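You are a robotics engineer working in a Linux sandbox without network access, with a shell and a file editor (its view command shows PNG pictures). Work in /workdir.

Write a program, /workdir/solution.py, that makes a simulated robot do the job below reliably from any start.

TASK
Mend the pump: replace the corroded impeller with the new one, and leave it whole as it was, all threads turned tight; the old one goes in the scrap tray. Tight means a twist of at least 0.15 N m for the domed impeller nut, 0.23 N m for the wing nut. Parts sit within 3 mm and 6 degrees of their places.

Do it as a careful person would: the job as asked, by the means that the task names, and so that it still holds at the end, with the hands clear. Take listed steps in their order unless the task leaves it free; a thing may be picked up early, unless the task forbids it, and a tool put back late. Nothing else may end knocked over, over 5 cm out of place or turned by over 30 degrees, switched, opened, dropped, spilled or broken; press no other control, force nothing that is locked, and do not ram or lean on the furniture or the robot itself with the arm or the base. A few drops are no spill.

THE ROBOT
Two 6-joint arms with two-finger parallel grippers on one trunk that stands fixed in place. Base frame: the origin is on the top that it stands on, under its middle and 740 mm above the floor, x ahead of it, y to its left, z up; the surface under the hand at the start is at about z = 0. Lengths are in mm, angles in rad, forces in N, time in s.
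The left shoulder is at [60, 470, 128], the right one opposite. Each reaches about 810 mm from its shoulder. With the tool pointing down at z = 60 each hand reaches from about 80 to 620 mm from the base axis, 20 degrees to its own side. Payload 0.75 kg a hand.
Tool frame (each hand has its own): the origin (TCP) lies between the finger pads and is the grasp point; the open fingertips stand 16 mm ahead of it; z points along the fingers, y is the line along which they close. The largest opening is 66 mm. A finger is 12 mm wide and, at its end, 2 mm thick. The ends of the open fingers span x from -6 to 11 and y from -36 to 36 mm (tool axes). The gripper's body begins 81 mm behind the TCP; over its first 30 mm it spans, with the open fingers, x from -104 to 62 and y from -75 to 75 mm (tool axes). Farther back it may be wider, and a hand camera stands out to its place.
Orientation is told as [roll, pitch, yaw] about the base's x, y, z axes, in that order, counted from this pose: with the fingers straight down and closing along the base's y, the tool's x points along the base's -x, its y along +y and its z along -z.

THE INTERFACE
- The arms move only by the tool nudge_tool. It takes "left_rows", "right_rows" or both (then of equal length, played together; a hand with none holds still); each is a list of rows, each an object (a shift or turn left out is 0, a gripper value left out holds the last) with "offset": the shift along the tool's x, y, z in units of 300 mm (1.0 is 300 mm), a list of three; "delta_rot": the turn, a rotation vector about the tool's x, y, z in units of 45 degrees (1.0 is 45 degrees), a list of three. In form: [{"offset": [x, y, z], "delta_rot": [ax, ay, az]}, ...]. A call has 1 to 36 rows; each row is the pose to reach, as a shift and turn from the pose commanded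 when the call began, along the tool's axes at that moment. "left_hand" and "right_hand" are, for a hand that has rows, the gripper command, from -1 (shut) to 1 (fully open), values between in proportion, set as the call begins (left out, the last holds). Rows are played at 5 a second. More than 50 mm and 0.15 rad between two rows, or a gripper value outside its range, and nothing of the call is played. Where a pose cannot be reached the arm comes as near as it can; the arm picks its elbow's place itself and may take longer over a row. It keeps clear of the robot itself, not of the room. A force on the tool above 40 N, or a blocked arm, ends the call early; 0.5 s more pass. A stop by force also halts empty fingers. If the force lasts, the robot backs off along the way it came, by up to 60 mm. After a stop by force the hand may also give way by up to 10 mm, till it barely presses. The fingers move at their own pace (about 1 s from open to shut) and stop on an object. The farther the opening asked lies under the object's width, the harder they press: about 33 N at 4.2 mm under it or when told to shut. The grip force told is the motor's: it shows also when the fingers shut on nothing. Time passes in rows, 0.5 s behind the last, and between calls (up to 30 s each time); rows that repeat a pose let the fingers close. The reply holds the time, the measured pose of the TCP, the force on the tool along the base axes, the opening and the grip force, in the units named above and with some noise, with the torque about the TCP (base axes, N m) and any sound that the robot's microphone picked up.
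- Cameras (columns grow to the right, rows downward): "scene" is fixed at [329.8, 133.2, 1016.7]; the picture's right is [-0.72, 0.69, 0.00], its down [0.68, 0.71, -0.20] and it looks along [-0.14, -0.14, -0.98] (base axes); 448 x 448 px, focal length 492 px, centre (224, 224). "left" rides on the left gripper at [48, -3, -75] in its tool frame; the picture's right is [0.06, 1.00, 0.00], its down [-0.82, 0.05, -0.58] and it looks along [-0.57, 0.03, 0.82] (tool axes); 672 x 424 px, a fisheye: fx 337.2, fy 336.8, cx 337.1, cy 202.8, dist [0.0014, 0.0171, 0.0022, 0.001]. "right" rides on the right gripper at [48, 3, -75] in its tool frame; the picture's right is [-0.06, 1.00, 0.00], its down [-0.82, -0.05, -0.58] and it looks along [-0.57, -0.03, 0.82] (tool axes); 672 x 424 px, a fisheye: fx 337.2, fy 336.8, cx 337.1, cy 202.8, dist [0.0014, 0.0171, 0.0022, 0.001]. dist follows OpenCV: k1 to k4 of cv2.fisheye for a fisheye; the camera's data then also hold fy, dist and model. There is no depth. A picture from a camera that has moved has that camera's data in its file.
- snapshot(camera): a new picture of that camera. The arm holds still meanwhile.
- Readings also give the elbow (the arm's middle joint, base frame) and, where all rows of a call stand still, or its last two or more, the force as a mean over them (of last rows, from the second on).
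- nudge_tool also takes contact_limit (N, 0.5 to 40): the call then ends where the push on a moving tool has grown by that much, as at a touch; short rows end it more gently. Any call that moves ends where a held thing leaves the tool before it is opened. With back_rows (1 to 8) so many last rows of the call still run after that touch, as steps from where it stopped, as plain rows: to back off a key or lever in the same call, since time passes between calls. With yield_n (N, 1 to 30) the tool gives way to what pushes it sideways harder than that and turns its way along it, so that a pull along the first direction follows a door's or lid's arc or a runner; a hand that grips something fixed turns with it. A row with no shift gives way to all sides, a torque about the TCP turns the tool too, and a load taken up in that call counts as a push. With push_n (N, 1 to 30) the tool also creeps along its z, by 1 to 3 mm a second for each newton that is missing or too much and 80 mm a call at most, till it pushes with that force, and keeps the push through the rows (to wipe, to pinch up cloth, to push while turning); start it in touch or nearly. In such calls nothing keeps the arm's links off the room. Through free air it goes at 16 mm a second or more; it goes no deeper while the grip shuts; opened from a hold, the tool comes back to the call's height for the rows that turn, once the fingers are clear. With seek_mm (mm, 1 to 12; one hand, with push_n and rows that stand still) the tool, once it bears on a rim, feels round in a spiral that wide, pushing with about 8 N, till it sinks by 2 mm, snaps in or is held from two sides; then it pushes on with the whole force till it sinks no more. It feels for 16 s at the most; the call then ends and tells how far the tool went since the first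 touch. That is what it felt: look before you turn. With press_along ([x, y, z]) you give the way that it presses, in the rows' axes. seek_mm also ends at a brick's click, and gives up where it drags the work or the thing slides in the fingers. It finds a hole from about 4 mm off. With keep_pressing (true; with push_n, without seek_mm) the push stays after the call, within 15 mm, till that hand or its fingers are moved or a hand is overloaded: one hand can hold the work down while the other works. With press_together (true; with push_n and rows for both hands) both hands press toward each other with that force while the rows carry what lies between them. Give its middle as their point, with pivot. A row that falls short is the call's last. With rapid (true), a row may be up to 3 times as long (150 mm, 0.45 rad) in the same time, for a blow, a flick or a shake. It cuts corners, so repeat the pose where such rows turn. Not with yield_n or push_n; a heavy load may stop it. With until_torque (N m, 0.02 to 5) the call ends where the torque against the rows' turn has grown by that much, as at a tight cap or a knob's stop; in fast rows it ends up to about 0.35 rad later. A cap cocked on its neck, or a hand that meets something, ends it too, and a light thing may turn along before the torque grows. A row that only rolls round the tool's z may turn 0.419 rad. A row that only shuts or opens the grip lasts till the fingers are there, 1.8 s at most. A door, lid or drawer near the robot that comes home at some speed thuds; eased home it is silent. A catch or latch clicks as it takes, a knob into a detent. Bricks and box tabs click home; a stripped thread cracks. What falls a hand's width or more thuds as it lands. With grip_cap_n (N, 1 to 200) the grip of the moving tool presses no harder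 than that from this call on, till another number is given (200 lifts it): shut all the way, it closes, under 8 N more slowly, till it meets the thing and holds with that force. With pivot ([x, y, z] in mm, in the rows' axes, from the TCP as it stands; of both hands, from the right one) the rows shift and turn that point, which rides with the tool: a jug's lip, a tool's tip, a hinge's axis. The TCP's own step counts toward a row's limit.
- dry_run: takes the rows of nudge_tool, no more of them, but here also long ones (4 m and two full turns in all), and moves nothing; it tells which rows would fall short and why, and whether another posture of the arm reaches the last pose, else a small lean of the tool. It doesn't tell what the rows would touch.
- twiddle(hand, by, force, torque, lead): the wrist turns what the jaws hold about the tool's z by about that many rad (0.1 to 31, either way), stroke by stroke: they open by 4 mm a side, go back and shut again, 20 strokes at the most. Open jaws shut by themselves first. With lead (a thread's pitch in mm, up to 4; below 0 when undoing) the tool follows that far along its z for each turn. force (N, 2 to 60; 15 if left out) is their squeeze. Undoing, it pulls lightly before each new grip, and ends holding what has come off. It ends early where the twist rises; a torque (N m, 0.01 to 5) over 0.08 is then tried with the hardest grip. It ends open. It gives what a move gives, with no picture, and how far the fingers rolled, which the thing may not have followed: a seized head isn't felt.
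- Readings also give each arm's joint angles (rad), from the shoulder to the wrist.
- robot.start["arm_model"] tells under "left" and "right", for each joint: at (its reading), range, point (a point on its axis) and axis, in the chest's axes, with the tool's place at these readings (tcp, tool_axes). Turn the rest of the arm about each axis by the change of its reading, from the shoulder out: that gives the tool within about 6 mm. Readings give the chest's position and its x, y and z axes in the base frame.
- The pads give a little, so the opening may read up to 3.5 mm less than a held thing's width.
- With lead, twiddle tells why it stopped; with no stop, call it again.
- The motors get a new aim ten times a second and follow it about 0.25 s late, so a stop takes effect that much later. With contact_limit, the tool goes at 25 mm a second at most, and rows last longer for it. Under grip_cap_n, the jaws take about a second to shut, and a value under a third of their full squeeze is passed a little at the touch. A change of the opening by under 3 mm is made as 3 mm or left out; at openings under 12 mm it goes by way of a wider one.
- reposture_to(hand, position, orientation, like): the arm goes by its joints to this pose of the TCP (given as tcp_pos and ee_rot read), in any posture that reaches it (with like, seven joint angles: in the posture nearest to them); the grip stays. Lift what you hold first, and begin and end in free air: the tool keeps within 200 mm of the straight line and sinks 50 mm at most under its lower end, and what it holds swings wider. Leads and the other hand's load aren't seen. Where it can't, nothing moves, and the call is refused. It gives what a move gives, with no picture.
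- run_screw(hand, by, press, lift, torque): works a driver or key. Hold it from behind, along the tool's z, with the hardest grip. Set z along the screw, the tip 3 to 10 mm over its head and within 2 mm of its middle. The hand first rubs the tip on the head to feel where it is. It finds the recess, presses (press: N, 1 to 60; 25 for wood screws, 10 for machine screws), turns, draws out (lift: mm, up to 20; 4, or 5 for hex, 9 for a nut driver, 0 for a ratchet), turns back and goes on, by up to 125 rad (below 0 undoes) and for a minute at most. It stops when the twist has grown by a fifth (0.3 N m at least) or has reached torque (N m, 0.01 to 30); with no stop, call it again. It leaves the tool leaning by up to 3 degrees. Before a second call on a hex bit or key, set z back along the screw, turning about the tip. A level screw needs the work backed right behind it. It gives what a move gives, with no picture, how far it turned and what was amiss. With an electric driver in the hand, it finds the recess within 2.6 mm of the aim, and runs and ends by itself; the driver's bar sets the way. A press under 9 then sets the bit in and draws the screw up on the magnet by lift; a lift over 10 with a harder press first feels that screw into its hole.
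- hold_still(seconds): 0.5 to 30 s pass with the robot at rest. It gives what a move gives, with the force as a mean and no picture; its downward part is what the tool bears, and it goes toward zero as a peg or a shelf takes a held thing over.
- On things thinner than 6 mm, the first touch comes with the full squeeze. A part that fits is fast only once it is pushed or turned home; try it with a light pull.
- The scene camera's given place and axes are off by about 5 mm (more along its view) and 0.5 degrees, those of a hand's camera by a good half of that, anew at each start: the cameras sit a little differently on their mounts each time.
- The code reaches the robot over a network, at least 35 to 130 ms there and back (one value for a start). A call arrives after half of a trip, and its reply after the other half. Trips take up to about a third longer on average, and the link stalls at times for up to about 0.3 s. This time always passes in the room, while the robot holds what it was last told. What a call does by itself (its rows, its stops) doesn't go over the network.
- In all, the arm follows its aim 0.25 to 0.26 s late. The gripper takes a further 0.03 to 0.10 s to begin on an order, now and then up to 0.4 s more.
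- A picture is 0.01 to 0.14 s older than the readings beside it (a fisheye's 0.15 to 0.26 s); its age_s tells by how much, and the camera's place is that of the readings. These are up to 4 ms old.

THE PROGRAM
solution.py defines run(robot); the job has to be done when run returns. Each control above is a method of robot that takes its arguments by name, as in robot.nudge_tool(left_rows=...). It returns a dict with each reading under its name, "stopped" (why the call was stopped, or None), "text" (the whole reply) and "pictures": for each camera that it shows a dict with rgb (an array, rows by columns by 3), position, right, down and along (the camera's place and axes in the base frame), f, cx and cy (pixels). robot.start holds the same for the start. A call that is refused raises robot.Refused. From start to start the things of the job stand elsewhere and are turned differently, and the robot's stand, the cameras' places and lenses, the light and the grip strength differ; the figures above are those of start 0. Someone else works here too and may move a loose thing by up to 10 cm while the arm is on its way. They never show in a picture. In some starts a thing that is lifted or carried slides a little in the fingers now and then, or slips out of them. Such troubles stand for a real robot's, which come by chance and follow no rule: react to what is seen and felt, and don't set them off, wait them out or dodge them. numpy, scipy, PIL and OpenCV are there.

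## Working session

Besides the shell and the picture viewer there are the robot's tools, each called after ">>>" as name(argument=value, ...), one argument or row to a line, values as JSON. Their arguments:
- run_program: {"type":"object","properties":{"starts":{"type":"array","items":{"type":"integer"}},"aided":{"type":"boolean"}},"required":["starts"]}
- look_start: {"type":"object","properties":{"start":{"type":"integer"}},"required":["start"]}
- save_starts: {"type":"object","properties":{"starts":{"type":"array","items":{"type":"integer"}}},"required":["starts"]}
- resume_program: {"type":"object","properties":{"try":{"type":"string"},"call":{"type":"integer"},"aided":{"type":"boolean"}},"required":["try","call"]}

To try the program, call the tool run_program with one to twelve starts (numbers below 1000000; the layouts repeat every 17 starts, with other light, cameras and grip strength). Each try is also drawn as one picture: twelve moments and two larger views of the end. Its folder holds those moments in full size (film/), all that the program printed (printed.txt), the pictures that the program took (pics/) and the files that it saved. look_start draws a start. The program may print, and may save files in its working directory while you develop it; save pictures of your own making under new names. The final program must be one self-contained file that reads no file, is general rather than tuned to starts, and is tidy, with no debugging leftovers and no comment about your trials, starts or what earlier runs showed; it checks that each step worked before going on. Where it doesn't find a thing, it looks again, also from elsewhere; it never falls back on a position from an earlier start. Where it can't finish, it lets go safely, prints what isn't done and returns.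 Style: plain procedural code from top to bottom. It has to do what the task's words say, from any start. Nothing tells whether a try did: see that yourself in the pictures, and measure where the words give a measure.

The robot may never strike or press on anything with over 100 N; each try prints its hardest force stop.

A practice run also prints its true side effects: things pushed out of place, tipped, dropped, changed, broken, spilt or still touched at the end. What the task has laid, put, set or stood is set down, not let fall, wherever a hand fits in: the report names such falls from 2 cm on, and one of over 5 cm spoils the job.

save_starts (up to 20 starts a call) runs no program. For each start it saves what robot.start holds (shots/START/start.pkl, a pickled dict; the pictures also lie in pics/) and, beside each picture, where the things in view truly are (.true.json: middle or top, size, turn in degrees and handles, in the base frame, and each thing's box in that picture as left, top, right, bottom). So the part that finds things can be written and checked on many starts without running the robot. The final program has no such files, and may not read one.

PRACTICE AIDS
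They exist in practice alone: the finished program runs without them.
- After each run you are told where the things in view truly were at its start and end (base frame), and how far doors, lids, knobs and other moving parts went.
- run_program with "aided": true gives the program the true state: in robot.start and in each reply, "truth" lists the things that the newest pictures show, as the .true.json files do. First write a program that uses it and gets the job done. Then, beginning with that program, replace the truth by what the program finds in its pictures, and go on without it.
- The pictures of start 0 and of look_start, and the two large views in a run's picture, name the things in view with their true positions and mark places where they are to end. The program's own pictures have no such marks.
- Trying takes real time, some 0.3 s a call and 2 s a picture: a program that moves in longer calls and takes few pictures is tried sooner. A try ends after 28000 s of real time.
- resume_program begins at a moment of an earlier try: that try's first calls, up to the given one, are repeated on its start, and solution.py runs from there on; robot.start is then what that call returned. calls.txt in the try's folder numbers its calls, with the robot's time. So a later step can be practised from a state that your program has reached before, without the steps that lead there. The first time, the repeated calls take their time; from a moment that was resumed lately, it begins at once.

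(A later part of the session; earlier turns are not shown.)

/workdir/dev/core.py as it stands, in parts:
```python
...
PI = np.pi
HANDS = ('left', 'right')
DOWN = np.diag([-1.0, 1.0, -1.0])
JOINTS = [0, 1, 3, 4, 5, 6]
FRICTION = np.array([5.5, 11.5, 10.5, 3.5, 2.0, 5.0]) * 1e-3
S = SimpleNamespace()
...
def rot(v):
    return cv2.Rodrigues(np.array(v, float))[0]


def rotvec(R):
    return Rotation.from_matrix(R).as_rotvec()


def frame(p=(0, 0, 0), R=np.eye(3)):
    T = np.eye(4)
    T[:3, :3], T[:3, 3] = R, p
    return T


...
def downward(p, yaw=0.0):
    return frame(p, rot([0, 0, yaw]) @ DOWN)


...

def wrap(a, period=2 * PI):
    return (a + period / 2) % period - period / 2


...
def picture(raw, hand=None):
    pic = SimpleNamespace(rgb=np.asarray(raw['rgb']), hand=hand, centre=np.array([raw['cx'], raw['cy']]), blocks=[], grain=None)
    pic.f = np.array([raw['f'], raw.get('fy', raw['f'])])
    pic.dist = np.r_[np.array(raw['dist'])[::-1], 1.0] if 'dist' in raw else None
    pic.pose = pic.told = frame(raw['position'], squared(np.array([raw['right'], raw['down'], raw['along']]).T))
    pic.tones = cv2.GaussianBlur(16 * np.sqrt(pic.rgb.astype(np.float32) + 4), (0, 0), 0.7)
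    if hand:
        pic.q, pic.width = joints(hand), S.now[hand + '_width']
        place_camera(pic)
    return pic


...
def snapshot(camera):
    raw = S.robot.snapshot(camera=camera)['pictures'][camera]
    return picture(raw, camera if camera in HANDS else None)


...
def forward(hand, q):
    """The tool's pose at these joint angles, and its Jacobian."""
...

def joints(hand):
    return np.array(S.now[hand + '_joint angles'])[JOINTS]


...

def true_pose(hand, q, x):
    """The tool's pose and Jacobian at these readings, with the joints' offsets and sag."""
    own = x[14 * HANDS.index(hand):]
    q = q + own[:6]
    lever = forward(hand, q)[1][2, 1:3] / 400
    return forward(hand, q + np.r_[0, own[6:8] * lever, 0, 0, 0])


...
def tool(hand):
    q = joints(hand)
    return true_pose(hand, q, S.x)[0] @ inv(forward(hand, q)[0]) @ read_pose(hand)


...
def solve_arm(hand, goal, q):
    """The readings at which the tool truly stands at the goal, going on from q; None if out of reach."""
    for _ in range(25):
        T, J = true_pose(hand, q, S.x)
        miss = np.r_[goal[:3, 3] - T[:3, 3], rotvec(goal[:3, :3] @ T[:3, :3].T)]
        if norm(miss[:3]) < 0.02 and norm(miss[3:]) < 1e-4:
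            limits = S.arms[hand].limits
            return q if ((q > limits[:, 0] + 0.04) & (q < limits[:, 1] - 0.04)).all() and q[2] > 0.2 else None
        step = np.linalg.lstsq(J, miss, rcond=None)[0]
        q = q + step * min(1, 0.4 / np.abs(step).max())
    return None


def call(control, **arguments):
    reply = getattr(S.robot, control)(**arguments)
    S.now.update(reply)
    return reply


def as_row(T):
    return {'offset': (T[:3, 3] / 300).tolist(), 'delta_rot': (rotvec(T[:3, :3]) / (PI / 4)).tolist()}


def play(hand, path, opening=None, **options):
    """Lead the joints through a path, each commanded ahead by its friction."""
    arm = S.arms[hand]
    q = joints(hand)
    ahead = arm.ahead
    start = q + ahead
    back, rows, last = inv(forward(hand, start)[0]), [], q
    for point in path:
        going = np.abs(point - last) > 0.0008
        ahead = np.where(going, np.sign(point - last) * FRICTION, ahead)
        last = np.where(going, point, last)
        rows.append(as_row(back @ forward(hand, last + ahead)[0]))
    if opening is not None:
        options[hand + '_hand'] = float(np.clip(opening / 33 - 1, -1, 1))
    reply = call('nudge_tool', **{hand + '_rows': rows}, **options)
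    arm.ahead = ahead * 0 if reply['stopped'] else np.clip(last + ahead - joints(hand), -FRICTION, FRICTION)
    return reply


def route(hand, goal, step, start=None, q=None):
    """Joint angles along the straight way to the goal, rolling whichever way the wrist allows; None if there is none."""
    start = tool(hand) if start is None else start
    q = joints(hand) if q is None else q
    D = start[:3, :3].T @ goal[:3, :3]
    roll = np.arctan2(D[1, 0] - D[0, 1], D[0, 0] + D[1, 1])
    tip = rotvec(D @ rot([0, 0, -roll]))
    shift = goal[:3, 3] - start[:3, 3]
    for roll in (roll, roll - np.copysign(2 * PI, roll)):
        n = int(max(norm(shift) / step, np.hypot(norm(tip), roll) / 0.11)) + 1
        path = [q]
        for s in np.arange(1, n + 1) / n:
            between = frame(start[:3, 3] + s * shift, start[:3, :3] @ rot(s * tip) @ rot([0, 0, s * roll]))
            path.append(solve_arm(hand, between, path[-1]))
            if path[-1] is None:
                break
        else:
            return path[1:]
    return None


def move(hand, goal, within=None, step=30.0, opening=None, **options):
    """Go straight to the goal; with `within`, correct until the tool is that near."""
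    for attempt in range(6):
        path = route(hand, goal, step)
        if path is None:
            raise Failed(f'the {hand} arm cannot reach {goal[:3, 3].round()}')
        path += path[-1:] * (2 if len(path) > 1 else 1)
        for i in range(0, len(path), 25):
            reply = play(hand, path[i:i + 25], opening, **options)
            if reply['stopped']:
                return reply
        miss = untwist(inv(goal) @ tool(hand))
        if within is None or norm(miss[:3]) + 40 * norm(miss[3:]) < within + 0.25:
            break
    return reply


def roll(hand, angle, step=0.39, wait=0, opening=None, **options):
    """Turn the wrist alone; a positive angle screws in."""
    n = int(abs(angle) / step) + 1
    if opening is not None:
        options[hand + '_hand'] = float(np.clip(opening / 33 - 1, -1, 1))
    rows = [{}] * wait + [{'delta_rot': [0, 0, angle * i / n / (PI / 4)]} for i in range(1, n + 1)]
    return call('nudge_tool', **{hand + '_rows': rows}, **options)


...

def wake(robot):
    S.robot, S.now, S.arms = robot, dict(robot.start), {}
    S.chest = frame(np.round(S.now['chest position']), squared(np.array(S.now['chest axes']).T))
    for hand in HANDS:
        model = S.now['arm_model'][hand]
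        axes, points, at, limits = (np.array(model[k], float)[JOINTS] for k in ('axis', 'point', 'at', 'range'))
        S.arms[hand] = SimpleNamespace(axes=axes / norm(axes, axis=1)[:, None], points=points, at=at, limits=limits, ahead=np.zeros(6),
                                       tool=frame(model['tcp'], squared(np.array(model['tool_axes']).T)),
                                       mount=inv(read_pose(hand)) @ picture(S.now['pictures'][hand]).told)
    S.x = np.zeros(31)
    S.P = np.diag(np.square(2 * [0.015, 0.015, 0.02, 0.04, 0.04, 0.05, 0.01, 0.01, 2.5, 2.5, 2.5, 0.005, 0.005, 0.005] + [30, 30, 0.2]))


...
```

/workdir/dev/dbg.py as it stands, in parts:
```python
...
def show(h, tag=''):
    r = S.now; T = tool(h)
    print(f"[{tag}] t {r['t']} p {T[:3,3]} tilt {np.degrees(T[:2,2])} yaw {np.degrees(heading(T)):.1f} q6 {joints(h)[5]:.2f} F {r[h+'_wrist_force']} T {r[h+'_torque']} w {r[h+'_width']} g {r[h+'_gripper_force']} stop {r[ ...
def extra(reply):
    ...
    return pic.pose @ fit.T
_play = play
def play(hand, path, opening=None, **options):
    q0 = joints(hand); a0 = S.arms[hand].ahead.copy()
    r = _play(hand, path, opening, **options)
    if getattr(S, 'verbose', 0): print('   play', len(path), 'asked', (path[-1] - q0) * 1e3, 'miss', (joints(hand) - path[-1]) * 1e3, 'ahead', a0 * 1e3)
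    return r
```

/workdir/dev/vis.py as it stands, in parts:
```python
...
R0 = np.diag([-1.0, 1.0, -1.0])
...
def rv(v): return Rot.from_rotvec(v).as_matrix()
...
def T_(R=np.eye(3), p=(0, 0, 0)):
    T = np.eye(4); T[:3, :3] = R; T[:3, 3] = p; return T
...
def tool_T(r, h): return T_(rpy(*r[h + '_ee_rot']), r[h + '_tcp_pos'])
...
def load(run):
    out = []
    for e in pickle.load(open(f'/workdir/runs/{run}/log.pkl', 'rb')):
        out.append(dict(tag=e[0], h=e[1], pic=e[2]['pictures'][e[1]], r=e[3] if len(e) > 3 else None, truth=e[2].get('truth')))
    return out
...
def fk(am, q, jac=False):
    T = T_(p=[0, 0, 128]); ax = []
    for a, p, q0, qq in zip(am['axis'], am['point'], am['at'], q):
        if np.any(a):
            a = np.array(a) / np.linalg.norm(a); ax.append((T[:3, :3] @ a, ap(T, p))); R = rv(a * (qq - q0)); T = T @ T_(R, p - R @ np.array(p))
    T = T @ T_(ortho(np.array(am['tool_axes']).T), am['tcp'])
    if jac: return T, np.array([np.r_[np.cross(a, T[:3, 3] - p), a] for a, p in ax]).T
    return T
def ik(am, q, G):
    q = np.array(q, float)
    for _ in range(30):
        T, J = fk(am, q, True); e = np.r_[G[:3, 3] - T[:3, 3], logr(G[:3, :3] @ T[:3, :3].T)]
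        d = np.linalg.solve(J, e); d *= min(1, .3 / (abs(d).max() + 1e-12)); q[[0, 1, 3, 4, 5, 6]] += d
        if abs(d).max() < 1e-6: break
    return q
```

>>> resume_program(
  try="006_start6",
  call=23,
  aided=true,
)

```text
start 6: the program ran to its end; ended at 153 s after 64 calls; force stops 0; side effects: pm wing0 is still touched; picture: runs/007_start6/film.png
truly, at the start (base frame, mm): new impeller middle [174.0, -48.0, 10.0], turned 167.0 degrees; blue pump casing middle [172.0, 70.0, 125.0], turned -90.0 degrees; domed impeller nut middle [160.0, 70.0, 136.0], turned -90.0 degrees; wing nut middle [160.0, 128.0, 138.0], turned -90.0 degrees; wing nut middle [160.0, 12.0, 138.0], turned -90.0 degrees; scrap top [111.0, -201.0, 4.0], turned -68.0 degrees; pump leaflet middle [416.0, 44.0, 133.0], turned -89.0 degrees; twenty tooth gear middle [400.0, 350.0, 10.0], turned -82.0 degrees; scrap tray middle [111.0, -201.0, 16.0], turned -68.0 degrees
truly, at the end (base frame, mm): new impeller middle [174.0, -48.0, 10.0], turned 167.0 degrees; blue pump casing middle [172.0, 70.0, 125.0], turned -90.0 degrees; domed impeller nut middle [160.0, 70.0, 136.0], turned -90.0 degrees; wing nut middle [160.0, 134.0, 158.0], turned 81.0 degrees; wing nut middle [160.0, 12.0, 138.0], turned -90.0 degrees; corroded impeller middle [160.0, 70.0, 117.0], turned -90.0 degrees; scrap top [111.0, -201.0, 4.0], turned -68.0 degrees; pump leaflet middle [416.0, 44.0, 133.0], turned -89.0 degrees; scrap tray middle [111.0, -201.0, 16.0], turned -68.0 degrees; twenty tooth gear middle [400.0, 350.0, 10.0], turned -82.0 degrees
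.8 p [162.83 131.87 148.32] tilt [-0.23  0.83] yaw 89.0 q6 2.89 F [1.6, -1.5, -10.0] T [0.01, 0.06, -0.03] w 15.8 g 31.9 stop None
[back] t 104.3 p [162.81 131.25 152.74] tilt [-0.11  0.37] yaw -91.1 q6 -0.25 F [0.1, -0.9, -0.6] T [0.02, -0.01, 0.02] w 40.7 g 0.0 stop None
[st8] t 109.0 p [162.72 128.05 146.38] tilt [ 0.2  -0.12] yaw 89.1 q6 2.90 F [2.8, -6.7, 1.0] T [-0.17, -0.17, -0.08] w 15.5 g 32.2 stop None
[pull] t 110.0 p [162.82 128.04 146.28] tilt [ 0.17 -0.1 ] yaw 89.8 q6 2.91 F [2.2, -12.7, -14.1] T [-0.18, -0.03, -0.04] w 15.5 g 32.6 stop None
[back] t 114.5 p [161.68 133.02 150.08] tilt [-0.02  0.83] yaw -89.9 q6 -0.23 F [0.1, -1.1, -1.7] T [0.01, 0.01, 0.04] w 41.4 g 0.2 stop None
[st9] t 119.3 p [162.84 131.48 152.07] tilt [-0.19  0.36] yaw 88.7 q6 2.88 F [-0.6, 3.8, 0.7] T [0.06, -0.08, -0.06] w 15.8 g 32.1 stop None
[pull] t 120.3 p [162.84 131.48 152.07] tilt [-0.22  0.37] yaw 89.1 q6 2.89 F [-0.4, 0.1, -9.1] T [0.01, -0.09, -0.05] w 15.8 g 32.4 stop None
[back] t 124.8 p [162.52 129.83 155.73] tilt [-0.35  0.09] yaw -90.2 q6 -0.24 F [-0.1, -1.0, -1.0] T [-0.03, 0.02, 0.01] w 41.0 g 0.1 stop None
[st10] t 129.5 p [162.6  128.61 145.58] tilt [0.62 0.28] yaw 88.2 q6 2.89 F [4.1, -6.8, -0.2] T [-0.08, -0.02, -0.07] w 15.8 g 32.3 stop None
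[pull] t 130.5 p [162.67 128.59 145.48] tilt [0.59 0.29] yaw 88.7 q6 2.90 F [4.0, -11.5, -14.1] T [-0.18, -0.01, -0.04] w 15.8 g 32.0 stop None
[back] t 135.0 p [159.8  132.76 150.23] tilt [0.13 1.2 ] yaw -91.2 q6 -0.24 F [0.1, 0.7, -0.9] T [-0.05, -0.03, 0.03] w 40.7 g 0.0 stop None
[st11] t 139.7 p [162.86 132.04 152.17] tilt [-0.46  0.48] yaw 89.5 q6 2.90 F [-2.8, 4.0, -0.2] T [0.08, -0.09, -0.06] w 15.8 g 32.3 stop None
[pull] t 140.7 p [162.86 132.04 152.17] tilt [-0.42  0.43] yaw 89.8 q6 2.90 F [-2.3, 0.2, -9.1] T [0.04, -0.09, -0.06] w 15.8 g 32.5 stop None
[back] t 145.2 p [166.88 130.79 155.24] tilt [-0.26 -0.01] yaw -89.1 q6 -0.23 F [0.2, -0.3, 0.0] T [0.02, -0.01, 0.01] w 41.0 g 0.0 stop None
[st12] t 149.9 p [162.57 130.05 150.86] tilt [ 0.62 -0.13] yaw 88.1 q6 2.89 F [3.6, -7.7, 0.1] T [-0.09, 0.03, 0.01] w 15.8 g 31.6 stop None
[pull] t 150.9 p [162.19 131.23 153.52] tilt [0.42 0.27] yaw 88.5 q6 2.89 F [0.4, -2.8, 0.0] T [-0.05, -0.03, 0.02] w 15.8 g 31.9 stop None
[up] t 152.8 p [162.43 134.97 163.08] tilt [0.53 1.37] yaw 88.5 q6 2.89 F [0.9, 0.1, -1.2] T [-0.04, -0.02, -0.06] w 15.8 g 32.0 stop None
[('wing nut', [160.0, 134.0, 158.0], 81.0, 2), ('wing nut', [160.0, 12.0, 138.0], -90.0, 0)]
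```

```bash
cd /workdir; R=$(ls -d runs/* | tail -1); echo $R; cat $R/printed.txt | head -50
```

```text
runs/007_start6
[start] t 29.2 p [162.51 130.63 145.71] tilt [0.03 0.18] yaw -90.1 q6 -0.23 F [-1.2, 3.0, 0.4] T [-0.08, -0.09, 0.05] w 15.8 g 31.7 stop None
[slow] t 34.0 p [162.59 130.63 145.8 ] tilt [0.09 0.26] yaw -73.3 q6 0.06 F [-0.2, 3.3, -0.5] T [-0.03, -0.01, -0.09] w 15.8 g 32.2 stop None
[st0] t 36.2 p [162.64 131.37 146.36] tilt [0.05 0.57] yaw 89.2 q6 2.90 F [-1.3, 6.2, 2.9] T [0.13, 0.17, -0.02] w 15.5 g 31.9 stop None
[back] t 39.8 p [163.02 129.23 145.82] tilt [0.24 0.17] yaw -89.3 q6 -0.22 F [-0.7, 1.3, 0.1] T [0.03, 0.01, -0.01] w 40.7 g 0.1 stop None
   play 2 asked [ -2.25  -3.29   3.18   2.99   3.09 -15.23] miss [ -2.75 -11.71  11.82   4.01  -3.09 -16.77] ahead [  5.5   11.5  -10.5   -3.5    2.     3.85]
   play 2 asked [  2.79  11.62 -11.75  -4.07   3.01  16.84] miss [-2.79 -4.62  6.75  4.07  3.99 -9.84] ahead [-2.75  0.21 -1.32 -0.51  2.    5.  ]
   play 2 asked [ 2.75  4.69 -6.83 -4.04 -3.88  9.79] miss [ 0.25 -3.69  3.83 -2.96  0.88 -4.79] ahead [  5.5   11.5  -10.5   -3.5   -1.99   5.  ]
   play 2 asked [-0.25  3.67 -3.83  2.97 -0.88  4.78] miss [ 2.25  2.33 -2.17 -2.97 -1.12  4.22] ahead [  5.25  11.5  -10.5   -0.54  -2.     5.  ]
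   play 2 asked [-2.24 -2.3   2.17  2.97  1.11 -4.21] miss [ 0.24 -4.7   6.83  4.03 -3.11  1.21] ahead [ 3.25  9.17 -8.33  3.5  -0.88  0.78]
   play 2 asked [-0.25  4.67 -6.83 -4.04  3.12 -1.2 ] miss [ 0.25  0.33 -0.17  2.04  0.88  1.2 ] ahead [-5.5  -6.8   3.67 -0.53  2.   -5.  ]
[st1] t 49.7 p [162.53 131.8  146.85] tilt [-0.31  0.95] yaw 89.4 q6 2.90 F [-1.5, 4.5, 2.8] T [0.0, 0.15, -0.05] w 15.5 g 31.5 stop None
[back] t 53.1 p [164.73 128.47 146.64] tilt [0.05 0.16] yaw -88.9 q6 -0.21 F [0.1, 0.2, 0.3] T [0.0, 0.0, 0.05] w 40.7 g 0.0 stop None
[st2] t 57.9 p [162.62 129.51 148.06] tilt [ 0.78 -0.72] yaw 87.7 q6 2.88 F [5.4, -9.3, -0.7] T [-0.05, 0.02, -0.06] w 15.5 g 31.6 stop None
[back] t 61.2 p [159.78 134.09 146.61] tilt [0.1 0.3] yaw -90.8 q6 -0.24 F [0.1, -1.3, -0.6] T [0.05, 0.05, 0.03] w 40.7 g 0.1 stop None
[st3] t 66.1 p [162.73 130.98 147.37] tilt [-0.11  0.55] yaw 89.1 q6 2.90 F [-0.7, 3.2, 0.8] T [0.12, 0.15, -0.07] w 15.5 g 32.2 stop None
[back] t 69.4 p [162.83 129.81 147.72] tilt [-0.17  0.2 ] yaw -89.3 q6 -0.22 F [-0.6, 0.3, -0.3] T [0.01, -0.01, 0.03] w 40.7 g 0.1 stop None
[st4] t 74.3 p [162.45 128.49 148.33] tilt [ 0.51 -0.96] yaw 87.6 q6 2.87 F [3.8, -12.0, -0.9] T [-0.02, -0.05, -0.12] w 15.5 g 32.1 stop None
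[back] t 77.7 p [162.4  134.85 147.78] tilt [0.15 0.52] yaw -90.7 q6 -0.24 F [0.6, -1.0, 0.4] T [-0.05, -0.02, 0.03] w 40.7 g 0.1 stop None
[st5] t 82.6 p [162.66 132.07 147.97] tilt [-0.6   0.86] yaw 88.7 q6 2.88 F [-2.7, 7.6, 5.1] T [-0.04, 0.07, -0.07] w 15.8 g 32.6 stop None
[back] t 86.0 p [163.06 129.06 147.8 ] tilt [-0.4   0.03] yaw -90.0 q6 -0.24 F [-0.8, 0.4, -0.5] T [-0.02, -0.07, 0.02] w 40.7 g 0.0 stop None
[st6] t 90.7 p [162.52 127.31 148.89] tilt [ 1.07 -1.11] yaw 87.7 q6 2.88 F [7.8, -18.4, -4.4] T [-0.05, 0.02, -0.12] w 15.1 g 32.0 stop None
[back] t 94.1 p [157.83 134.29 148.65] tilt [-0.05  0.81] yaw -90.8 q6 -0.23 F [0.2, -0.3, 0.5] T [0.0, 0.02, 0.0] w 41.0 g 0.1 stop None
[st7] t 98.8 p [162.82 131.9  148.32] tilt [-0.21  0.88] yaw 88.5 q6 2.88 F [-0.9, 4.6, 3.9] T [0.11, 0.09, -0.02] w 15.8 g 32.1 stop None
[pull] t 99.8 p [162.83 131.87 148.32] tilt [-0.23  0.83] yaw 89.0 q6 2.89 F [1.6, -1.5, -10.0] T [0.01, 0.06, -0.03] w 15.8 g 31.9 stop None
[back] t 104.3 p [162.81 131.25 152.74] tilt [-0.11  0.37] yaw -91.1 q6 -0.25 F [0.1, -0.9, -0.6] T [0.02, -0.01, 0.02] w 40.7 g 0.0 stop None
[st8] t 109.0 p [162.72 128.05 146.38] tilt [ 0.2  -0.12] yaw 89.1 q6 2.90 F [2.8, -6.7, 1.0] T [-0.17, -0.17, -0.08] w 15.5 g 32.2 stop None
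[pull] t 110.0 p [162.82 128.04 146.28] tilt [ 0.17 -0.1 ] yaw 89.8 q6 2.91 F [2.2, -12.7, -14.1] T [-0.18, -0.03, -0.04] w 15.5 g 32.6 stop None
[back] t 114.5 p [161.68 133.02 150.08] tilt [-0.02  0.83] yaw -89.9 q6 -0.23 F [0.1, -1.1, -1.7] T [0.01, 0.01, 0.04] w 41.4 g 0.2 stop None
[st9] t 119.3 p [162.84 131.48 152.07] tilt [-0.19  0.36] yaw 88.7 q6 2.88 F [-0.6, 3.8, 0.7] T [0.06, -0.08, -0.06] w 15.8 g 32.1 stop None
[pull] t 120.3 p [162.84 131.48 152.07] tilt [-0.22  0.37] yaw 89.1 q6 2.89 F [-0.4, 0.1, -9.1] T [0.01, -0.09, -0.05] w 15.8 g 32.4 stop None
[back] t 124.8 p [162.52 129.83 155.73] tilt [-0.35  0.09] yaw -90.2 q6 -0.24 F [-0.1, -1.0, -1.0] T [-0.03, 0.02, 0.01] w 41.0 g 0.1 stop None
[st10] t 129.5 p [162.6  128.61 145.58] tilt [0.62 0.28] yaw 88.2 q6 2.89 F [4.1, -6.8, -0.2] T [-0.08, -0.02, -0.07] w 15.8 g 32.3 stop None
[pull] t 130.5 p [162.67 128.59 145.48] tilt [0.59 0.29] yaw 88.7 q6 2.90 F [4.0, -11.5, -14.1] T [-0.18, -0.01, -0.04] w 15.8 g 32.0 stop None
[back] t 135.0 p [159.8  132.76 150.23] tilt [0.13 1.2 ] yaw -91.2 q6 -0.24 F [0.1, 0.7, -0.9] T [-0.05, -0.03, 0.03] w 40.7 g 0.0 stop None
[st11] t 139.7 p [162.86 132.04 152.17] tilt [-0.46  0.48] yaw 89.5 q6 2.90 F [-2.8, 4.0, -0.2] T [0.08, -0.09, -0.06] w 15.8 g 32.3 stop None
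[pull] t 140.7 p [162.86 132.04 152.17] tilt [-0.42  0.43] yaw 89.8 q6 2.90 F [-2.3, 0.2, -9.1] T [0.04, -0.09, -0.06] w 15.8 g 32.5 stop None
[back] t 145.2 p [166.88 130.79 155.24] tilt [-0.26 -0.01] yaw -89.1 q6 -0.23 F [0.2, -0.3, 0.0] T [0.02, -0.01, 0.01] w 41.0 g 0.0 stop None
[st12] t 149.9 p [162.57 130.05 150.86] tilt [ 0.62 -0.13] yaw 88.1 q6 2.89 F [3.6, -7.7, 0.1] T [-0.09, 0.03, 0.01] w 15.8 g 31.6 stop None
[pull] t 150.9 p [162.19 131.23 153.52] tilt [0.42 0.27] yaw 88.5 q6 2.89 F [0.4, -2.8, 0.0] T [-0.05, -0.03, 0.02] w 15.8 g 31.9 stop None
[up] t 152.8 p [162.43 134.97 163.08] tilt [0.53 1.37] yaw 88.5 q6 2.89 F [0.9, 0.1, -1.2] T [-0.04, -0.02, -0.06] w 15.8 g 32.0 stop None
[('wing nut', [160.0, 134.0, 158.0], 81.0, 2), ('wing nut', [160.0, 12.0, 138.0], -90.0, 0)]
```

```bash
cd /workdir
cat > /tmp/a.py <<'E'
import sys,glob; sys.path.insert(0,'/workdir/dev')
from vis import *
import matplotlib
np.set_printoptions(precision=2,suppress=True,linewidth=170)
E
cat > /tmp/a.py <<'E'
import sys,glob; sys.path.insert(0,'/workdir/dev')
from vis import *
np.set_printoptions(precision=2,suppress=True,linewidth=170)
rec=pickle.load(open('/workdir/runs/005_start6/rec.pkl','rb'))
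st=rec[0][2]; am=st['arm_model']['left']
C=tool_T(st,'left'); C=T_(R0,[C[0,3],C[1,3],300]); q=np.array(am['at']); J6=[0,1,3,4,5,6]
D=[];TAU=[];DQ=[]
for k,(d,w,r) in enumerate(rec):
    C=C@T_(rv(w),d); qc=ik(am,q,C); qm=np.array(r['left_joint angles'])
    _,J=fk(am,qm,True); tau=J.T@np.r_[np.array(r['left_wrist_force'])/1000,r['left_torque']]
    D.append((qc-qm)[J6]*1e3);TAU.append(tau);DQ.append((qm-q)[J6]*1e3); q=qm
D,TAU,DQ=map(np.array,(D[1:],TAU[1:],DQ[1:]))
for j in range(6):
    p=np.polyfit(D[:,j],TAU[:,j],1); res=TAU[:,j]-np.polyval(p,D[:,j])
    up=DQ[:,j]>2.5; dn=DQ[:,j]<-2.5
    print(j,'K',round(p[0]*1e3,1),'zero at',round(-p[1]/p[0],1),'noise mrad',round(res.std()/abs(p[0]),1),'edge+',D[up,j].mean().round(1),D[up,j].std().round(1),'edge-',D[dn,j].mean().round(1),D[dn,j].std().round(1))
for j in (1,2):
    i=np.argsort(DQ[:,j]); i=i[abs(DQ[i,j])>1]; print(np.array([DQ[i,j],D[i,j]]).round(0).astype(int))
E
python3 /tmp/a.py
```

```text
0 K -11.9 zero at -0.9 noise mrad 17.3 edge+ 4.9 2.3 edge- -5.9 1.2
1 K 8.0 zero at -17.0 noise mrad 27.0 edge+ 3.4 2.0 edge- -16.1 3.2
2 K -59.2 zero at -5.0 noise mrad 5.0 edge+ 6.0 2.9 edge- -13.6 3.0
3 K -1.9 zero at -2.5 noise mrad 59.9 edge+ 3.4 1.3 edge- -5.0 2.4
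4 K 30.0 zero at -8.4 noise mrad 11.5 edge+ -10.2 3.6 edge- -16.1 3.7
5 K -4.0 zero at 2.5 noise mrad 6.2 edge+ 10.4 4.2 edge- -3.3 2.8
[[-73 -47 -43 -32 -25 -17 -15 -15 -12 -10  -9  -8  -7  -7  -7  -5  -4  -4  -4  -4  -4  -3  -2  -2  -2  -2  -2  -2  -2  -2  -2  -2  -1  -1  -1   2   2   3   3   4   4
    6   7   7   8   8  10  11  12  22  24  28  33  39]
 [-14 -17 -18 -17 -16 -14 -15 -20 -15 -19 -20 -19 -20 -13 -19 -16 -19 -18 -15  -6 -13 -13 -17 -14 -16 -12  -3 -16   0  -7 -16 -14 -21 -20 -14   1  -5   4   2   4   2
    5   4   1   2   2   4   6   2   8   0   3   2   6]]
[[-42 -28 -26 -16 -15 -14 -13 -13 -13 -10  -9  -8  -8  -7  -7  -7  -6  -6  -5  -5  -4  -3  -2  -2  -2  -2  -2  -2  -2  -2  -1  -1   1   1   2   2   2   2   2   2   2
    2   2   3   3   3   3   4   4   4   4   5   5   7   7   9   9  10  11  12  12  16  16  19  20  21  21  21  27  30  37  43  56 401]
 [-17  -9 -14 -12 -17 -11 -11  -9 -20 -12 -13 -16 -13 -16 -15 -16 -13 -16 -14 -16  -9  -9 -13  -8  -6 -15 -16 -15  -9  -6 -17 -11   7   2   5   5   6   4   5  -5   6
    2   8   7  11   1   5   5   6   5   3   4   4   3   8  11   4   7   5   9   1   3   4   5   3   6  11  11   9   4   7   8  11   7]]
```

```bash
cd /workdir; cat >> /tmp/a.py <<'E'
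W=np.array([np.r_[r['left_wrist_force'],r['left_torque']] for d,w,r in rec[1:]])
A=np.c_[D,np.ones(len(D))]
X=np.linalg.lstsq(A,W,rcond=None)[0]; np.set_printoptions(precision=4); print(X.T); print((W-A@X).std(0))
_,J=fk(am,q,True); J[:3]/=1000; print('J^-T/1000\n',inv(J.T)/1000)
print(J.T@X[:6].T*1000)
E
python3 /tmp/a.py | tail -22
```

```text
 [-17  -9 -14 -12 -17 -11 -11  -9 -20 -12 -13 -16 -13 -16 -15 -16 -13 -16 -14 -16  -9  -9 -13  -8  -6 -15 -16 -15  -9  -6 -17 -11   7   2   5   5   6   4   5  -5   6
    2   8   7  11   1   5   5   6   5   3   4   4   3   8  11   4   7   5   9   1   3   4   5   3   6  11  11   9   4   7   8  11   7]]
[[ 0.061  -0.0246  0.0516  0.0127  0.0353 -0.0149  0.6863]
 [ 0.0248  0.0734 -0.1429  0.0486 -0.1009 -0.0012 -1.4847]
 [-0.0134  0.0061  0.0859  0.0201  0.0596  0.0168  0.9691]
 [-0.0011  0.0014  0.002   0.0019 -0.0008  0.0015  0.0034]
 [ 0.0018 -0.0001  0.0002 -0.0017 -0.0014 -0.0009 -0.0192]
 [-0.002   0.0001 -0.0002 -0.0024  0.0001 -0.0035  0.0081]]
[0.5617 0.6181 0.5563 0.0208 0.0241 0.024 ]
J^-T/1000
 [[-0.0026  0.0011 -0.0013  0.0003 -0.0002 -0.0027]
 [-0.0009 -0.0031  0.0037  0.0001 -0.0008 -0.0008]
 [-0.     -0.0005 -0.0027  0.0002  0.0032 -0.0006]
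 [ 0.0002  0.0006 -0.0007 -0.0003  0.0011  0.    ]
 [-0.0005  0.0002 -0.0004  0.001   0.0004 -0.0008]
 [ 0.0001  0.0001 -0.0001 -0.0001  0.0002  0.0011]]
[[-23.269   -3.228    4.9447  -9.7287   3.6524   8.8607]
 [  4.4876  -5.3866 -22.3177  -8.7608 -17.9986  -5.5148]
 [  4.5897  18.1528 -62.0372   5.0155 -46.0051  -3.2761]
 [-10.346   -0.5077  -4.6543  -8.411   -3.6693   0.3175]
 [  0.6553  16.6027 -29.8355   9.0437 -23.509    0.8103]
 [ -1.652   -0.169   -0.5571  -2.8274   0.2441  -3.7367]]
```

```bash
cd /workdir && python3 - <<'E'
s=open('dev/core.py').read()
a=s.index('def joints(hand)'); b=s.index('def true_pose')
s=s[:a]+'''def read_joints(hand):
    """Joint angles from the pose reading, which is finer than the joints' own."""
    goal = read_pose(hand)
    q = np.array(S.now[hand + '_joint angles'])[JOINTS]
    weights = np.array([1, 1, 1, 100, 100, 100])
    for _ in range(3):
        T, J = forward(hand, q)
        J = J * weights[:, None]
        q = q + np.linalg.solve(J.T @ J + 100 * np.eye(6), J.T @ (gap(T, goal) * weights))
    return q


def read_pose(hand):
    return frame(S.now[hand + '_tcp_pos'], Rotation.from_euler('xyz', S.now[hand + '_ee_rot']).as_matrix() @ DOWN)


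'''+s[b:]
s=s.replace('''def wrap(a''','''def gap(T, goal):
    """The shift and turn from T to the goal, in the base's axes."""
    return np.r_[goal[:3, 3] - T[:3, 3], rotvec(goal[:3, :3] @ T[:3, :3].T)]


def wrap(a''')
s=s.replace("miss = np.r_[goal[:3, 3] - T[:3, 3], rotvec(goal[:3, :3] @ T[:3, :3].T)]","miss = gap(T, goal)")
s=s.replace('''    q = joints(hand)
    return true_pose(hand, q, S.x)[0] @ inv(forward(hand, q)[0]) @ read_pose(hand)
''','''    return true_pose(hand, S.arms[hand].q, S.x)[0]
''')
s=s.replace("pic.q, pic.width = joints(hand), S","pic.q, pic.width = S.arms[hand].q, S")
s=s.replace('''    S.now.update(reply)
''','''    S.now.update(reply)
    for hand in HANDS:
        S.arms[hand].q = read_joints(hand)
''')
a=s.index('def play('); b=s.index('def route')
s=s[:a]+'''def nudge(hand, rows, opening=None, **options):
    if opening is not None:
        options[hand + '_hand'] = float(np.clip(opening / 33 - 1, -1, 1))
    return call('nudge_tool', **{hand + '_rows': rows}, **options)


def play(hand, path, held=False, **options):
    """Lead the joints through a path, each commanded ahead by its droop and, unless the hand is held by something, its friction."""
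    arm = S.arms[hand]
    back, rows = inv(forward(hand, arm.aim)[0]), []
    start = last = arm.q
    ahead = np.zeros(6) if held else np.clip(arm.aim - arm.q - arm.droop, -FRICTION, FRICTION)
    for point in path:
        going = held | (np.abs(point - last) > 0.0007)
        last, ahead = np.where(going, point, last), np.where(going, np.sign(point - last) * FRICTION * (not held), ahead)
        rows.append(as_row(back @ forward(hand, last + ahead + arm.droop)[0]))
    reply = nudge(hand, rows, **options)
    arm.aim = arm.q + arm.droop if reply['stopped'] else last + ahead + arm.droop
    if not held and not reply['stopped']:
        lead = arm.aim - arm.q - arm.droop
        slid = (arm.q - start) * np.sign(ahead) > 0.0015
        arm.droop = arm.droop + lead - np.where(slid, np.sign(ahead) * FRICTION, np.clip(lead, -FRICTION, FRICTION))
    return reply


'''+s[b:]
s=s.replace("q = joints(hand) if q is None else q","q = S.arms[hand].q if q is None else q")
s=s.replace("def move(hand, goal, within=None, step=30.0, opening=None, **options):","def move(hand, goal, within=None, step=30.0, **options):")
s=s.replace("play(hand, path[i:i + 25], opening, **options)","play(hand, path[i:i + 25], **options)")
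a=s.index('def roll('); b=s.index('def wake')
s=s[:a]+'''def roll(hand, angle, pitch=0.0, step=0.39, wait=0, **options):
    """Turn the wrist alone, following a thread of this pitch; a positive angle screws in."""
    arm = S.arms[hand]
    n = int(abs(angle) / step) + 1
    turns = [frame([0, 0, a * pitch / (2 * PI)], rot([0, 0, a])) for a in np.arange(1, n + 1) * angle / n]
    rows = [{}] * wait + [{'offset': [0, 0, T[2, 3] / 300], 'delta_rot': [0, 0, angle * (i + 1) / n / (PI / 4)]} for i, T in enumerate(turns)]
    reply = nudge(hand, rows, **options)
    J = forward(hand, arm.aim)
    arm.aim = arm.aim + np.linalg.solve(J[1], np.r_[J[0][:3, 2] * turns[-1][2, 3], J[0][:3, 2] * angle])
    if reply['stopped']:
        arm.aim[5] = arm.q[5] + arm.droop[5]
    return reply


def grip(hand, opening, **options):
    return nudge(hand, [{}], opening, **options)[hand + '_width']


'''+s[b:]
s=s.replace("limits=limits, ahead=np.zeros(6),","limits=limits,\n                                       q=at, aim=at, droop=np.zeros(6),")
s=s.replace("FRICTION = np.array([5.5, 11.5, 10.5, 3.5, 2.0, 5.0]) * 1e-3","FRICTION = np.array([4.8, 9.0, 9.0, 3.5, 2.5, 5.0]) * 1e-3")
open('dev/core.py','w').write(s)
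s=open('dev/dbg.py').read()
s=s.replace("joints(h)[5]","S.arms[h].q[5]")
s=s[:s.index('_play = play')]+'''_play = play
def play(hand, path, **options):
    arm = S.arms[hand]; q0 = arm.q
    r = _play(hand, path, **options)
    if getattr(S, 'verbose', 0):
        print('   play', len(path), 'asked', ((path[-1] - q0) * 1e3).round(1), 'miss', ((arm.q - path[-1]) * 1e3).round(1), 'droop', (arm.droop * 1e3).round(1), 'mm', norm(forward(hand, arm.q)[0][:3, 3] - forward(hand, path[-1])[0][:3, 3]).round(2))
    return r
'''
open('dev/dbg.py','w').write(s)
E
cat > dev/x3.py <<'E'
def run(robot):
    wake(robot); S.verbose = 1
    h = 'left'; rng = np.random.default_rng(1)
    for k in range(14):
        p = np.array([200, 150, 200]) + rng.normal(size=3) * (30 if k % 2 == 0 else 3)
        if k % 2: p = tool(h)[:3, 3] + [0, 0, -20]
        print(k); move(h, downward(p, -1.0), within=.3, step=8 if k % 2 else 30)
    for a in (1.5, -1.5):
        try: roll(h, a, 1.25); show(h)
        except robot.Refused as e: print(e)
E
cat dev/core.py dev/dbg.py dev/x3.py > solution.py
```

```text
(no output)
```

>>> run_program(
  starts=[1],
  aided=true,
)

```text
start 1: the program ran to its end; ended at 97 s after 86 calls; force stops 0; side effects: none; picture: runs/008_start1/film.png
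truly, at the start (base frame, mm): new impeller middle [209.0, -68.0, 10.0], turned 82.0 degrees; blue pump casing middle [172.0, 70.0, 125.0], turned -90.0 degrees; domed impeller nut middle [160.0, 70.0, 136.0], turned -90.0 degrees; wing nut middle [160.0, 128.0, 138.0], turned -90.0 degrees; wing nut middle [160.0, 12.0, 138.0], turned -90.0 degrees; corroded impeller middle [160.0, 70.0, 117.0], turned -90.0 degrees; scrap top [262.0, -269.0, 4.0], turned -115.0 degrees; pump leaflet middle [464.0, 76.0, 133.0], turned -100.0 degrees; scrap tray middle [262.0, -269.0, 16.0], turned -115.0 degrees; twenty tooth gear middle [400.0, 350.0, 10.0], turned -82.0 degrees
truly, at the end (base frame, mm): new impeller middle [209.0, -68.0, 10.0], turned 82.0 degrees; blue pump casing middle [172.0, 70.0, 125.0], turned -90.0 degrees; domed impeller nut middle [160.0, 70.0, 136.0], turned -90.0 degrees; wing nut middle [160.0, 128.0, 138.0], turned -90.0 degrees; wing nut middle [160.0, 12.0, 138.0], turned -90.0 degrees; corroded impeller middle [160.0, 70.0, 117.0], turned -90.0 degrees; scrap top [262.0, -269.0, 4.0], turned -115.0 degrees; pump leaflet middle [464.0, 76.0, 133.0], turned -100.0 degrees; scrap tray middle [262.0, -269.0, 16.0], turned -115.0 degrees; twenty tooth gear middle [400.0, 350.0, 10.0], turned -82.0 degrees
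play 2 asked [-0.2  2.3 -7.6 -4.   5.4 -0.6] miss [-0.3  3.5 -9.1 -2.8  9.8  2. ] droop [-1.  -1.   2.5 -2.3 -5.2  0.9] mm 1.53
   play 2 asked [ 0.3 -3.5  9.1  2.8 -9.8 -2. ] miss [ 0.2 -1.1  9.6 -3.  -8.4  2.6] droop [-1.   0.  -7.1  0.8  3.2 -1.7] mm 2.56
   play 2 asked [-0.2  1.1 -9.6  3.   8.4 -2.6] miss [-1.3 -0.2 -4.1  4.9  2.  -0. ] droop [-1.   0.3 -3.1 -4.2  1.1 -1.7] mm 1.48
   play 2 asked [ 1.3  0.3  4.  -4.9 -2.   0. ] miss [-0.9 -0.9  2.6 -2.  -1.6 -0.6] droop [-0.   0.9 -5.7 -2.2  2.7 -1.7] mm 0.95
   play 2 asked [ 0.9  0.9 -2.6  2.   1.6  0.6] miss [ 0.8  1.9 -5.6 -1.9  5.8 -1. ] droop [-0.8 -0.9 -0.1 -0.2 -3.1 -1.7] mm 0.94
12
   play 5 asked [197.7 -71.9 -19.2   2.1  88.9 199.4] miss [ 3.3  1.7 -0.9  1.7 -2.3 -1.8] droop [-4.  -2.7  0.8 -1.9 -0.8  0.1] mm 1.84
   play 2 asked [-3.3 -1.8  0.9 -1.7  2.3  1.8] miss [-2.2 -2.6  8.4 -2.4 -3.2  2.9] droop [-1.9 -0.1 -7.7  0.5  2.4 -2.8] mm 2.46
   play 2 asked [ 2.2  2.6 -8.4  2.4  3.2 -2.9] miss [ 4.3  1.9 -9.7 -4.4  6.9  2.5] droop [-6.1 -2.   2.   4.9 -4.4 -5.3] mm 2.47
   play 2 asked [-4.3 -1.9  9.7  4.4 -6.9 -2.4] miss [ 0.9 -1.6  7.2 -1.9 -5.1 -1. ] droop [-7.  -0.4 -5.1  6.8  0.6 -4.3] mm 1.66
   play 2 asked [-0.9  1.6 -7.2  1.9  5.1  1. ] miss [-1.  -1.7 -2.4  1.  -0.3  4. ] droop [-6.   1.3 -2.7  5.9  0.9 -8.3] mm 1.46
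   play 2 asked [ 1.   1.7  2.4 -0.9  0.3 -4. ] miss [-1.  -1.8  4.4  2.6 -0.2 -6.1] droop [-5.1  3.  -7.1  3.2  0.9 -2.2] mm 1.23
13
   play 5 asked [  1.4   4.2  61.5  -2.6 -68.1   6.5] miss [-1.7 -0.1  1.2  1.  -5.4  0.2] droop [-3.8  3.2 -8.3  2.2  6.4 -2.3] mm 0.97
   play 2 asked [ 1.7  0.1 -1.2 -1.   5.4 -0.2] miss [-1.7  2.6 -6.1  0.5  5.4 -1.8] droop [-2.1  0.4 -2.2  1.7  0.9 -0.4] mm 1.1
   play 2 asked [ 1.7 -2.7  6.2 -0.5 -5.4  1.8] miss [-1.7  3.   0.1 -2.9  1.7  0.7] droop [-0.4 -2.6 -2.3  5.2 -0.8 -1.1] mm 1.73
   play 2 asked [ 1.7 -3.  -0.2  2.9 -1.7 -0.7] miss [ 4.  -2.9  5.1 -2.7 -4.6  6.3] droop [-4.4  0.3 -7.3  7.9  3.8 -6.7] mm 1.17
   play 2 asked [-4.   2.9 -5.1  2.7  4.6 -6.3] miss [ 0.   1.1 -7.1  1.   5.8  0.9] droop [-4.4 -0.8 -0.2  6.9 -2.  -7.6] mm 1.8
   play 2 asked [ 0.  -1.1  7.1 -1.  -5.8 -0.9] miss [-0.6  0.8  1.9 -1.5 -0.3 -0.5] droop [-4.4 -1.6 -2.1  8.4 -1.6 -7.6] mm 1.1
[] t 95.4 p [184.6 102.9 182.6] tilt [ 0. -0.] yaw -143.0 q6 -1.25 F [-0.5, -2.3, 0.3] T [0.01, 0.01, 0.03] w 65.9 g 0.0 stop None
[] t 96.8 p [184.7 103.5 182.4] tilt [0.04 0.16] yaw -58.5 q6 0.22 F [0.4, -0.9, 0.7] T [0.01, 0.0, -0.03] w 65.9 g 0.0 stop None
```

```bash
cd /workdir; R=$(ls -d runs/* | tail -1); echo $R; cat $R/printed.txt | tr -s ' ' | head -48
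```

```text
runs/008_start1
0
 play 12 asked [ 44.9 -440.7 881.1 -1.5 -460. -950.3] miss [-1.6 -4.3 8.1 -1.2 -5.7 0.5] droop [ 1.6 4.3 -8.1 1.2 5.7 -0.5] mm 1.63
 play 2 asked [ 1.6 4.3 -8.1 1.2 5.7 -0.5] miss [ 1.4 -0.5 -1.5 3. 1.6 1.2] droop [ 0.2 4.7 -6.6 -1.8 4.1 -1.2] mm 1.22
 play 2 asked [-1.4 0.5 1.4 -3. -1.6 -1.2] miss [-1.3 1.4 2.5 -2.8 -1.6 -1.1] droop [ 1.5 2.8 -9.1 1. 5.7 -0.1] mm 1.57
 play 2 asked [ 1.3 -1.4 -2.5 2.8 1.6 1.1] miss [ 0.8 -2.8 -2.2 1.6 0.8 0.7] droop [ 0.7 5.6 -6.9 -0.6 4.9 -0.8] mm 1.69
 play 2 asked [-0.8 2.8 2.2 -1.6 -0.8 -0.7] miss [-0.2 3.9 0.8 -4.5 0.8 1.2] droop [ 0.7 1.7 -7.7 3.9 4.1 -0.8] mm 1.79
 play 2 asked [ 0.2 -3.9 -0.8 4.5 -0.8 -1.2] miss [ 1. -6. -1.6 3.6 -6.8 2.7] droop [-0.2 7.7 -6.1 0.3 10.9 -3.5] mm 2.95
1
 play 5 asked [ 2.1 15.9 49.3 -3.5 -50.8 0.4] miss [ 0.9 3.3 2.4 -3. 4.6 -5.8] droop [-1.1 4.4 -8.5 3.4 6.3 1.9] mm 2.24
 play 2 asked [-0.9 -3.3 -2.4 3.1 -4.6 5.7] miss [ 1. 0.3 -4.4 1.7 0.8 0.8] droop [-2.1 4.1 -4.1 1.7 5.5 1.1] mm 1.64
 play 2 asked [-1. -0.3 4.4 -1.7 -0.9 -0.8] miss [-5.5 0.9 3.8 2.5 0.2 -6.9] droop [ 3.4 3.6 -7.9 -0.8 5.3 7.9] mm 2.14
 play 2 asked [ 5.5 -0.9 -3.8 -2.5 -0.2 6.9] miss [ 5.3 0.7 -6.9 -5.6 1.7 7.1] droop [-1.9 2.8 -1. 4.8 3.8 0.9] mm 2.34
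 play 2 asked [-5.3 -0.7 6.9 5.6 -1.7 -7. ] miss [-0.6 -3.4 6.5 5.3 -0.6 -0.4] droop [-1.3 6.2 -7.5 -0.5 4.4 1.3] mm 2.02
 play 2 asked [ 0.6 3.4 -6.5 -5.3 0.6 0.4] miss [-1.8 2.5 -3.7 -1.4 -2.6 -1.6] droop [-1.3 3.8 -3.8 0.9 6.3 1.3] mm 1.83
2
 play 4 asked [ 81. -27.2 -31. 1.5 62.1 80.8] miss [ 1.9 -3.1 2.9 -2. 0.6 2. ] droop [-3.1 6.9 -6.7 2.9 5.7 -0.8] mm 1.06
 play 2 asked [-1.9 3.1 -2.9 2. -0.6 -2. ] miss [-2.1 1.2 -2.2 3.9 0.3 -4.4] droop [-1. 5.7 -4.5 -1. 6.1 3.6] mm 0.61
 play 2 asked [ 2.1 -1.2 2.2 -3.9 -0.3 4.4] miss [-0.3 1.4 0.9 -3.4 6.4 6.9] droop [-0.7 4.2 -5.4 2.4 -0.1 -3.3] mm 1.74
 play 2 asked [ 0.3 -1.5 -0.9 3.4 -6.4 -6.9] miss [ 3. 0.4 -1.9 -2.9 -3. 3.2] droop [-4.1 3.9 -3.5 5.2 2.9 -6.5] mm 1.22
 play 2 asked [-3. -0.4 1.9 2.9 3. -3.3] miss [-0.2 -2.5 5.2 3.5 -0.3 -3.4] droop [-3.9 6.7 -8.7 1.8 3.2 -3.1] mm 1.63
 play 2 asked [ 0.2 2.5 -5.2 -3.5 0.3 3.4] miss [-4.3 5.9 -5.3 -4.6 2.3 -2. ] droop [ 0.2 0.8 -3.4 6.3 0.6 -1.1] mm 2.64
3
 play 5 asked [ -2.8 5.1 61.4 4.6 -69.4 -5.1] miss [ 2.4 -1.5 4. 5.3 -1.4 3.7] droop [-2.2 2.3 -7.3 1. 2. -4.8] mm 2.12
 play 2 asked [-2.4 1.5 -4. -5.3 1.5 -3.7] miss [-0.7 0.1 -3.1 -3.7 -0.4 -0.2] droop [-1.5 2.2 -4.2 4.7 2.5 -4.6] mm 1.55
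 play 2 asked [ 0.7 -0.1 3.1 3.7 0.4 0.2] miss [-0.7 0.7 5.6 3.2 0.2 0.8] droop [-1.5 2.2 -9.9 1.4 2.5 -5.6] mm 2.37
 play 2 asked [ 0.7 -0.7 -5.6 -3.2 -0.2 -0.8] miss [-0. -2. -4.1 -0.8 1.2 -6.9] droop [-1.5 4.2 -5.7 2.3 2.5 1.3] mm 2.0
 play 2 asked [ 0. 2. 4.1 0.8 -1.2 6.9] miss [ 0.9 -1.1 4.9 5. -4.7 0.2] droop [ -1.5 5.3 -10.6 -2.7 7.2 1.2] mm 1.72
 play 2 asked [-0.9 1.1 -4.9 -5. 4.7 -0.2] miss [-3.9 3.3 -7.4 -2.3 8.5 1.4] droop [ 2.4 2. -3.2 -0.4 -1.3 1.2] mm 2.06
4
 play 2 asked [ 51.5 55.5 -42.4 2.3 -17.6 46.2] miss [ 3.4 -0.4 -2.8 -0. 3.2 -1.6] droop [-1. 2.4 -0.5 -0.4 -4.5 2.7] mm 1.53
 play 2 asked [-3.4 0.4 2.8 0. -3.2 1.6] miss [ 1.3 0.6 8.2 0.5 -6.8 5.2] droop [-2.3 2.4 -8.6 -0.4 2.3 -2.5] mm 2.76
 play 2 asked [-1.3 -0.7 -8.1 -0.5 6.8 -5.2] miss [ 0.9 0.8 -5.1 -2.4 2.9 4.3] droop [-3.2 2.4 -3.5 2. -0.6 -6.7] mm 1.46
 play 2 asked [-0.9 -0.7 5.1 2.4 -2.9 -4.3] miss [-1.4 -3.1 5.1 1.5 -4.4 -6.7] droop [-1.8 5.5 -8.6 0.5 3.8 -0.1] mm 0.73
 play 2 asked [ 1.5 3.1 -5.1 -1.5 4.4 6.7] miss [-1.5 2.7 -5.7 0. 3. 2.5] droop [-0.3 2.8 -2.9 0.4 0.8 -2.6] mm 1.31
 play 2 asked [ 1.4 -2.7 5.7 -0. -3. -2.6] miss [ 1.8 -1. 7.7 -3.9 -5.8 -0.6] droop [ -2.1 3.8 -10.6 4.4 6.6 -2. ] mm 2.09
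5
 play 5 asked [ -2.3 11.7 54.1 4. -66.8 0.1] miss [ 2.5 0.5 -3.9 0.4 5.4 -2.6] droop [-4.6 3.3 -6.6 4. 1.1 0.5] mm 1.38
 play 2 asked [-2.5 -0.5 4. -0.4 -5.4 2.6] miss [-3.9 1.2 1.6 3.5 -1.6 5.3] droop [-0.7 3.3 -8.3 0.9 2.7 -4.8] mm 1.12
 play 2 asked [ 3.9 -1.2 -1.6 -3.5 1.6 -5.3] miss [ 2. -1.5 -3. -3.4 3.2 -6.2] droop [-2.8 4.9 -5.3 4.4 -0.4 1.4] mm 1.4
 play 2 asked [-2. 1.5 3. 3.4 -3.2 6.2] miss [-0.7 3.6 2.6 1.2 -1.3 3.1] droop [-2.1 1.3 -7.9 3.2 0.9 -1.7] mm 2.03
 play 2 asked [ 0.7 -3.6 -2.6 -1.2 1.3 -3.1] miss [-0.9 0.6 -9.6 -2.7 6.5 3.7] droop [-2.1 0.7 1.7 5.9 -5.6 -5.4] mm 3.0
 play 2 asked [ 0.9 -0.6 9.6 2.7 -6.5 -3.7] miss [-1.4 -3.5 6.6 2.9 -8.8 -0.1] droop [-0.6 4.8 -4.9 3. 3.2 -5.3] mm 0.72
6
 play 4 asked [ 8.4 -6. -119.2 -2.9 131. 7.1] miss [ 2.2 2.4 -3.3 -1.7 2.4 4.4] droop [-2.8 2.4 -1.6 4.7 0.8 -9.6] mm 0.65
 play 2 asked [-2.2 -2.4 3.3 1.7 -2.4 -4.4] miss [ 1. 0.8 3.6 2.4 -2.9 -8.3] droop [-3.8 1.7 -5.2 2.3 3.7 -1.4] mm 1.59
 play 2 asked [-1. -0.8 -3.6 -2.4 2.9 8.3] miss [-0.2 -0.6 -4.5 -2.5 7.7 -0. ] droop [-3.8 1.7 -0.6 4.8 -4. -1.3] mm 1.75
 play 2 asked [ 0.2 0.6 4.5 2.5 -7.7 0. ] miss [-0.5 -3.1 4.4 0.8 -6.7 9.4] droop [ -3.8 4.7 -5. 4. 2.6 -10.8] mm 0.27
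 play 2 asked [ 0.5 3.1 -4.4 -0.8 6.7 -9.4] miss [-2.5 5.9 -4.8 1.5 5.7 -9.6] droop [-1.4 -1.2 -0.3 2.5 -3. -1.1] mm 0.94
```

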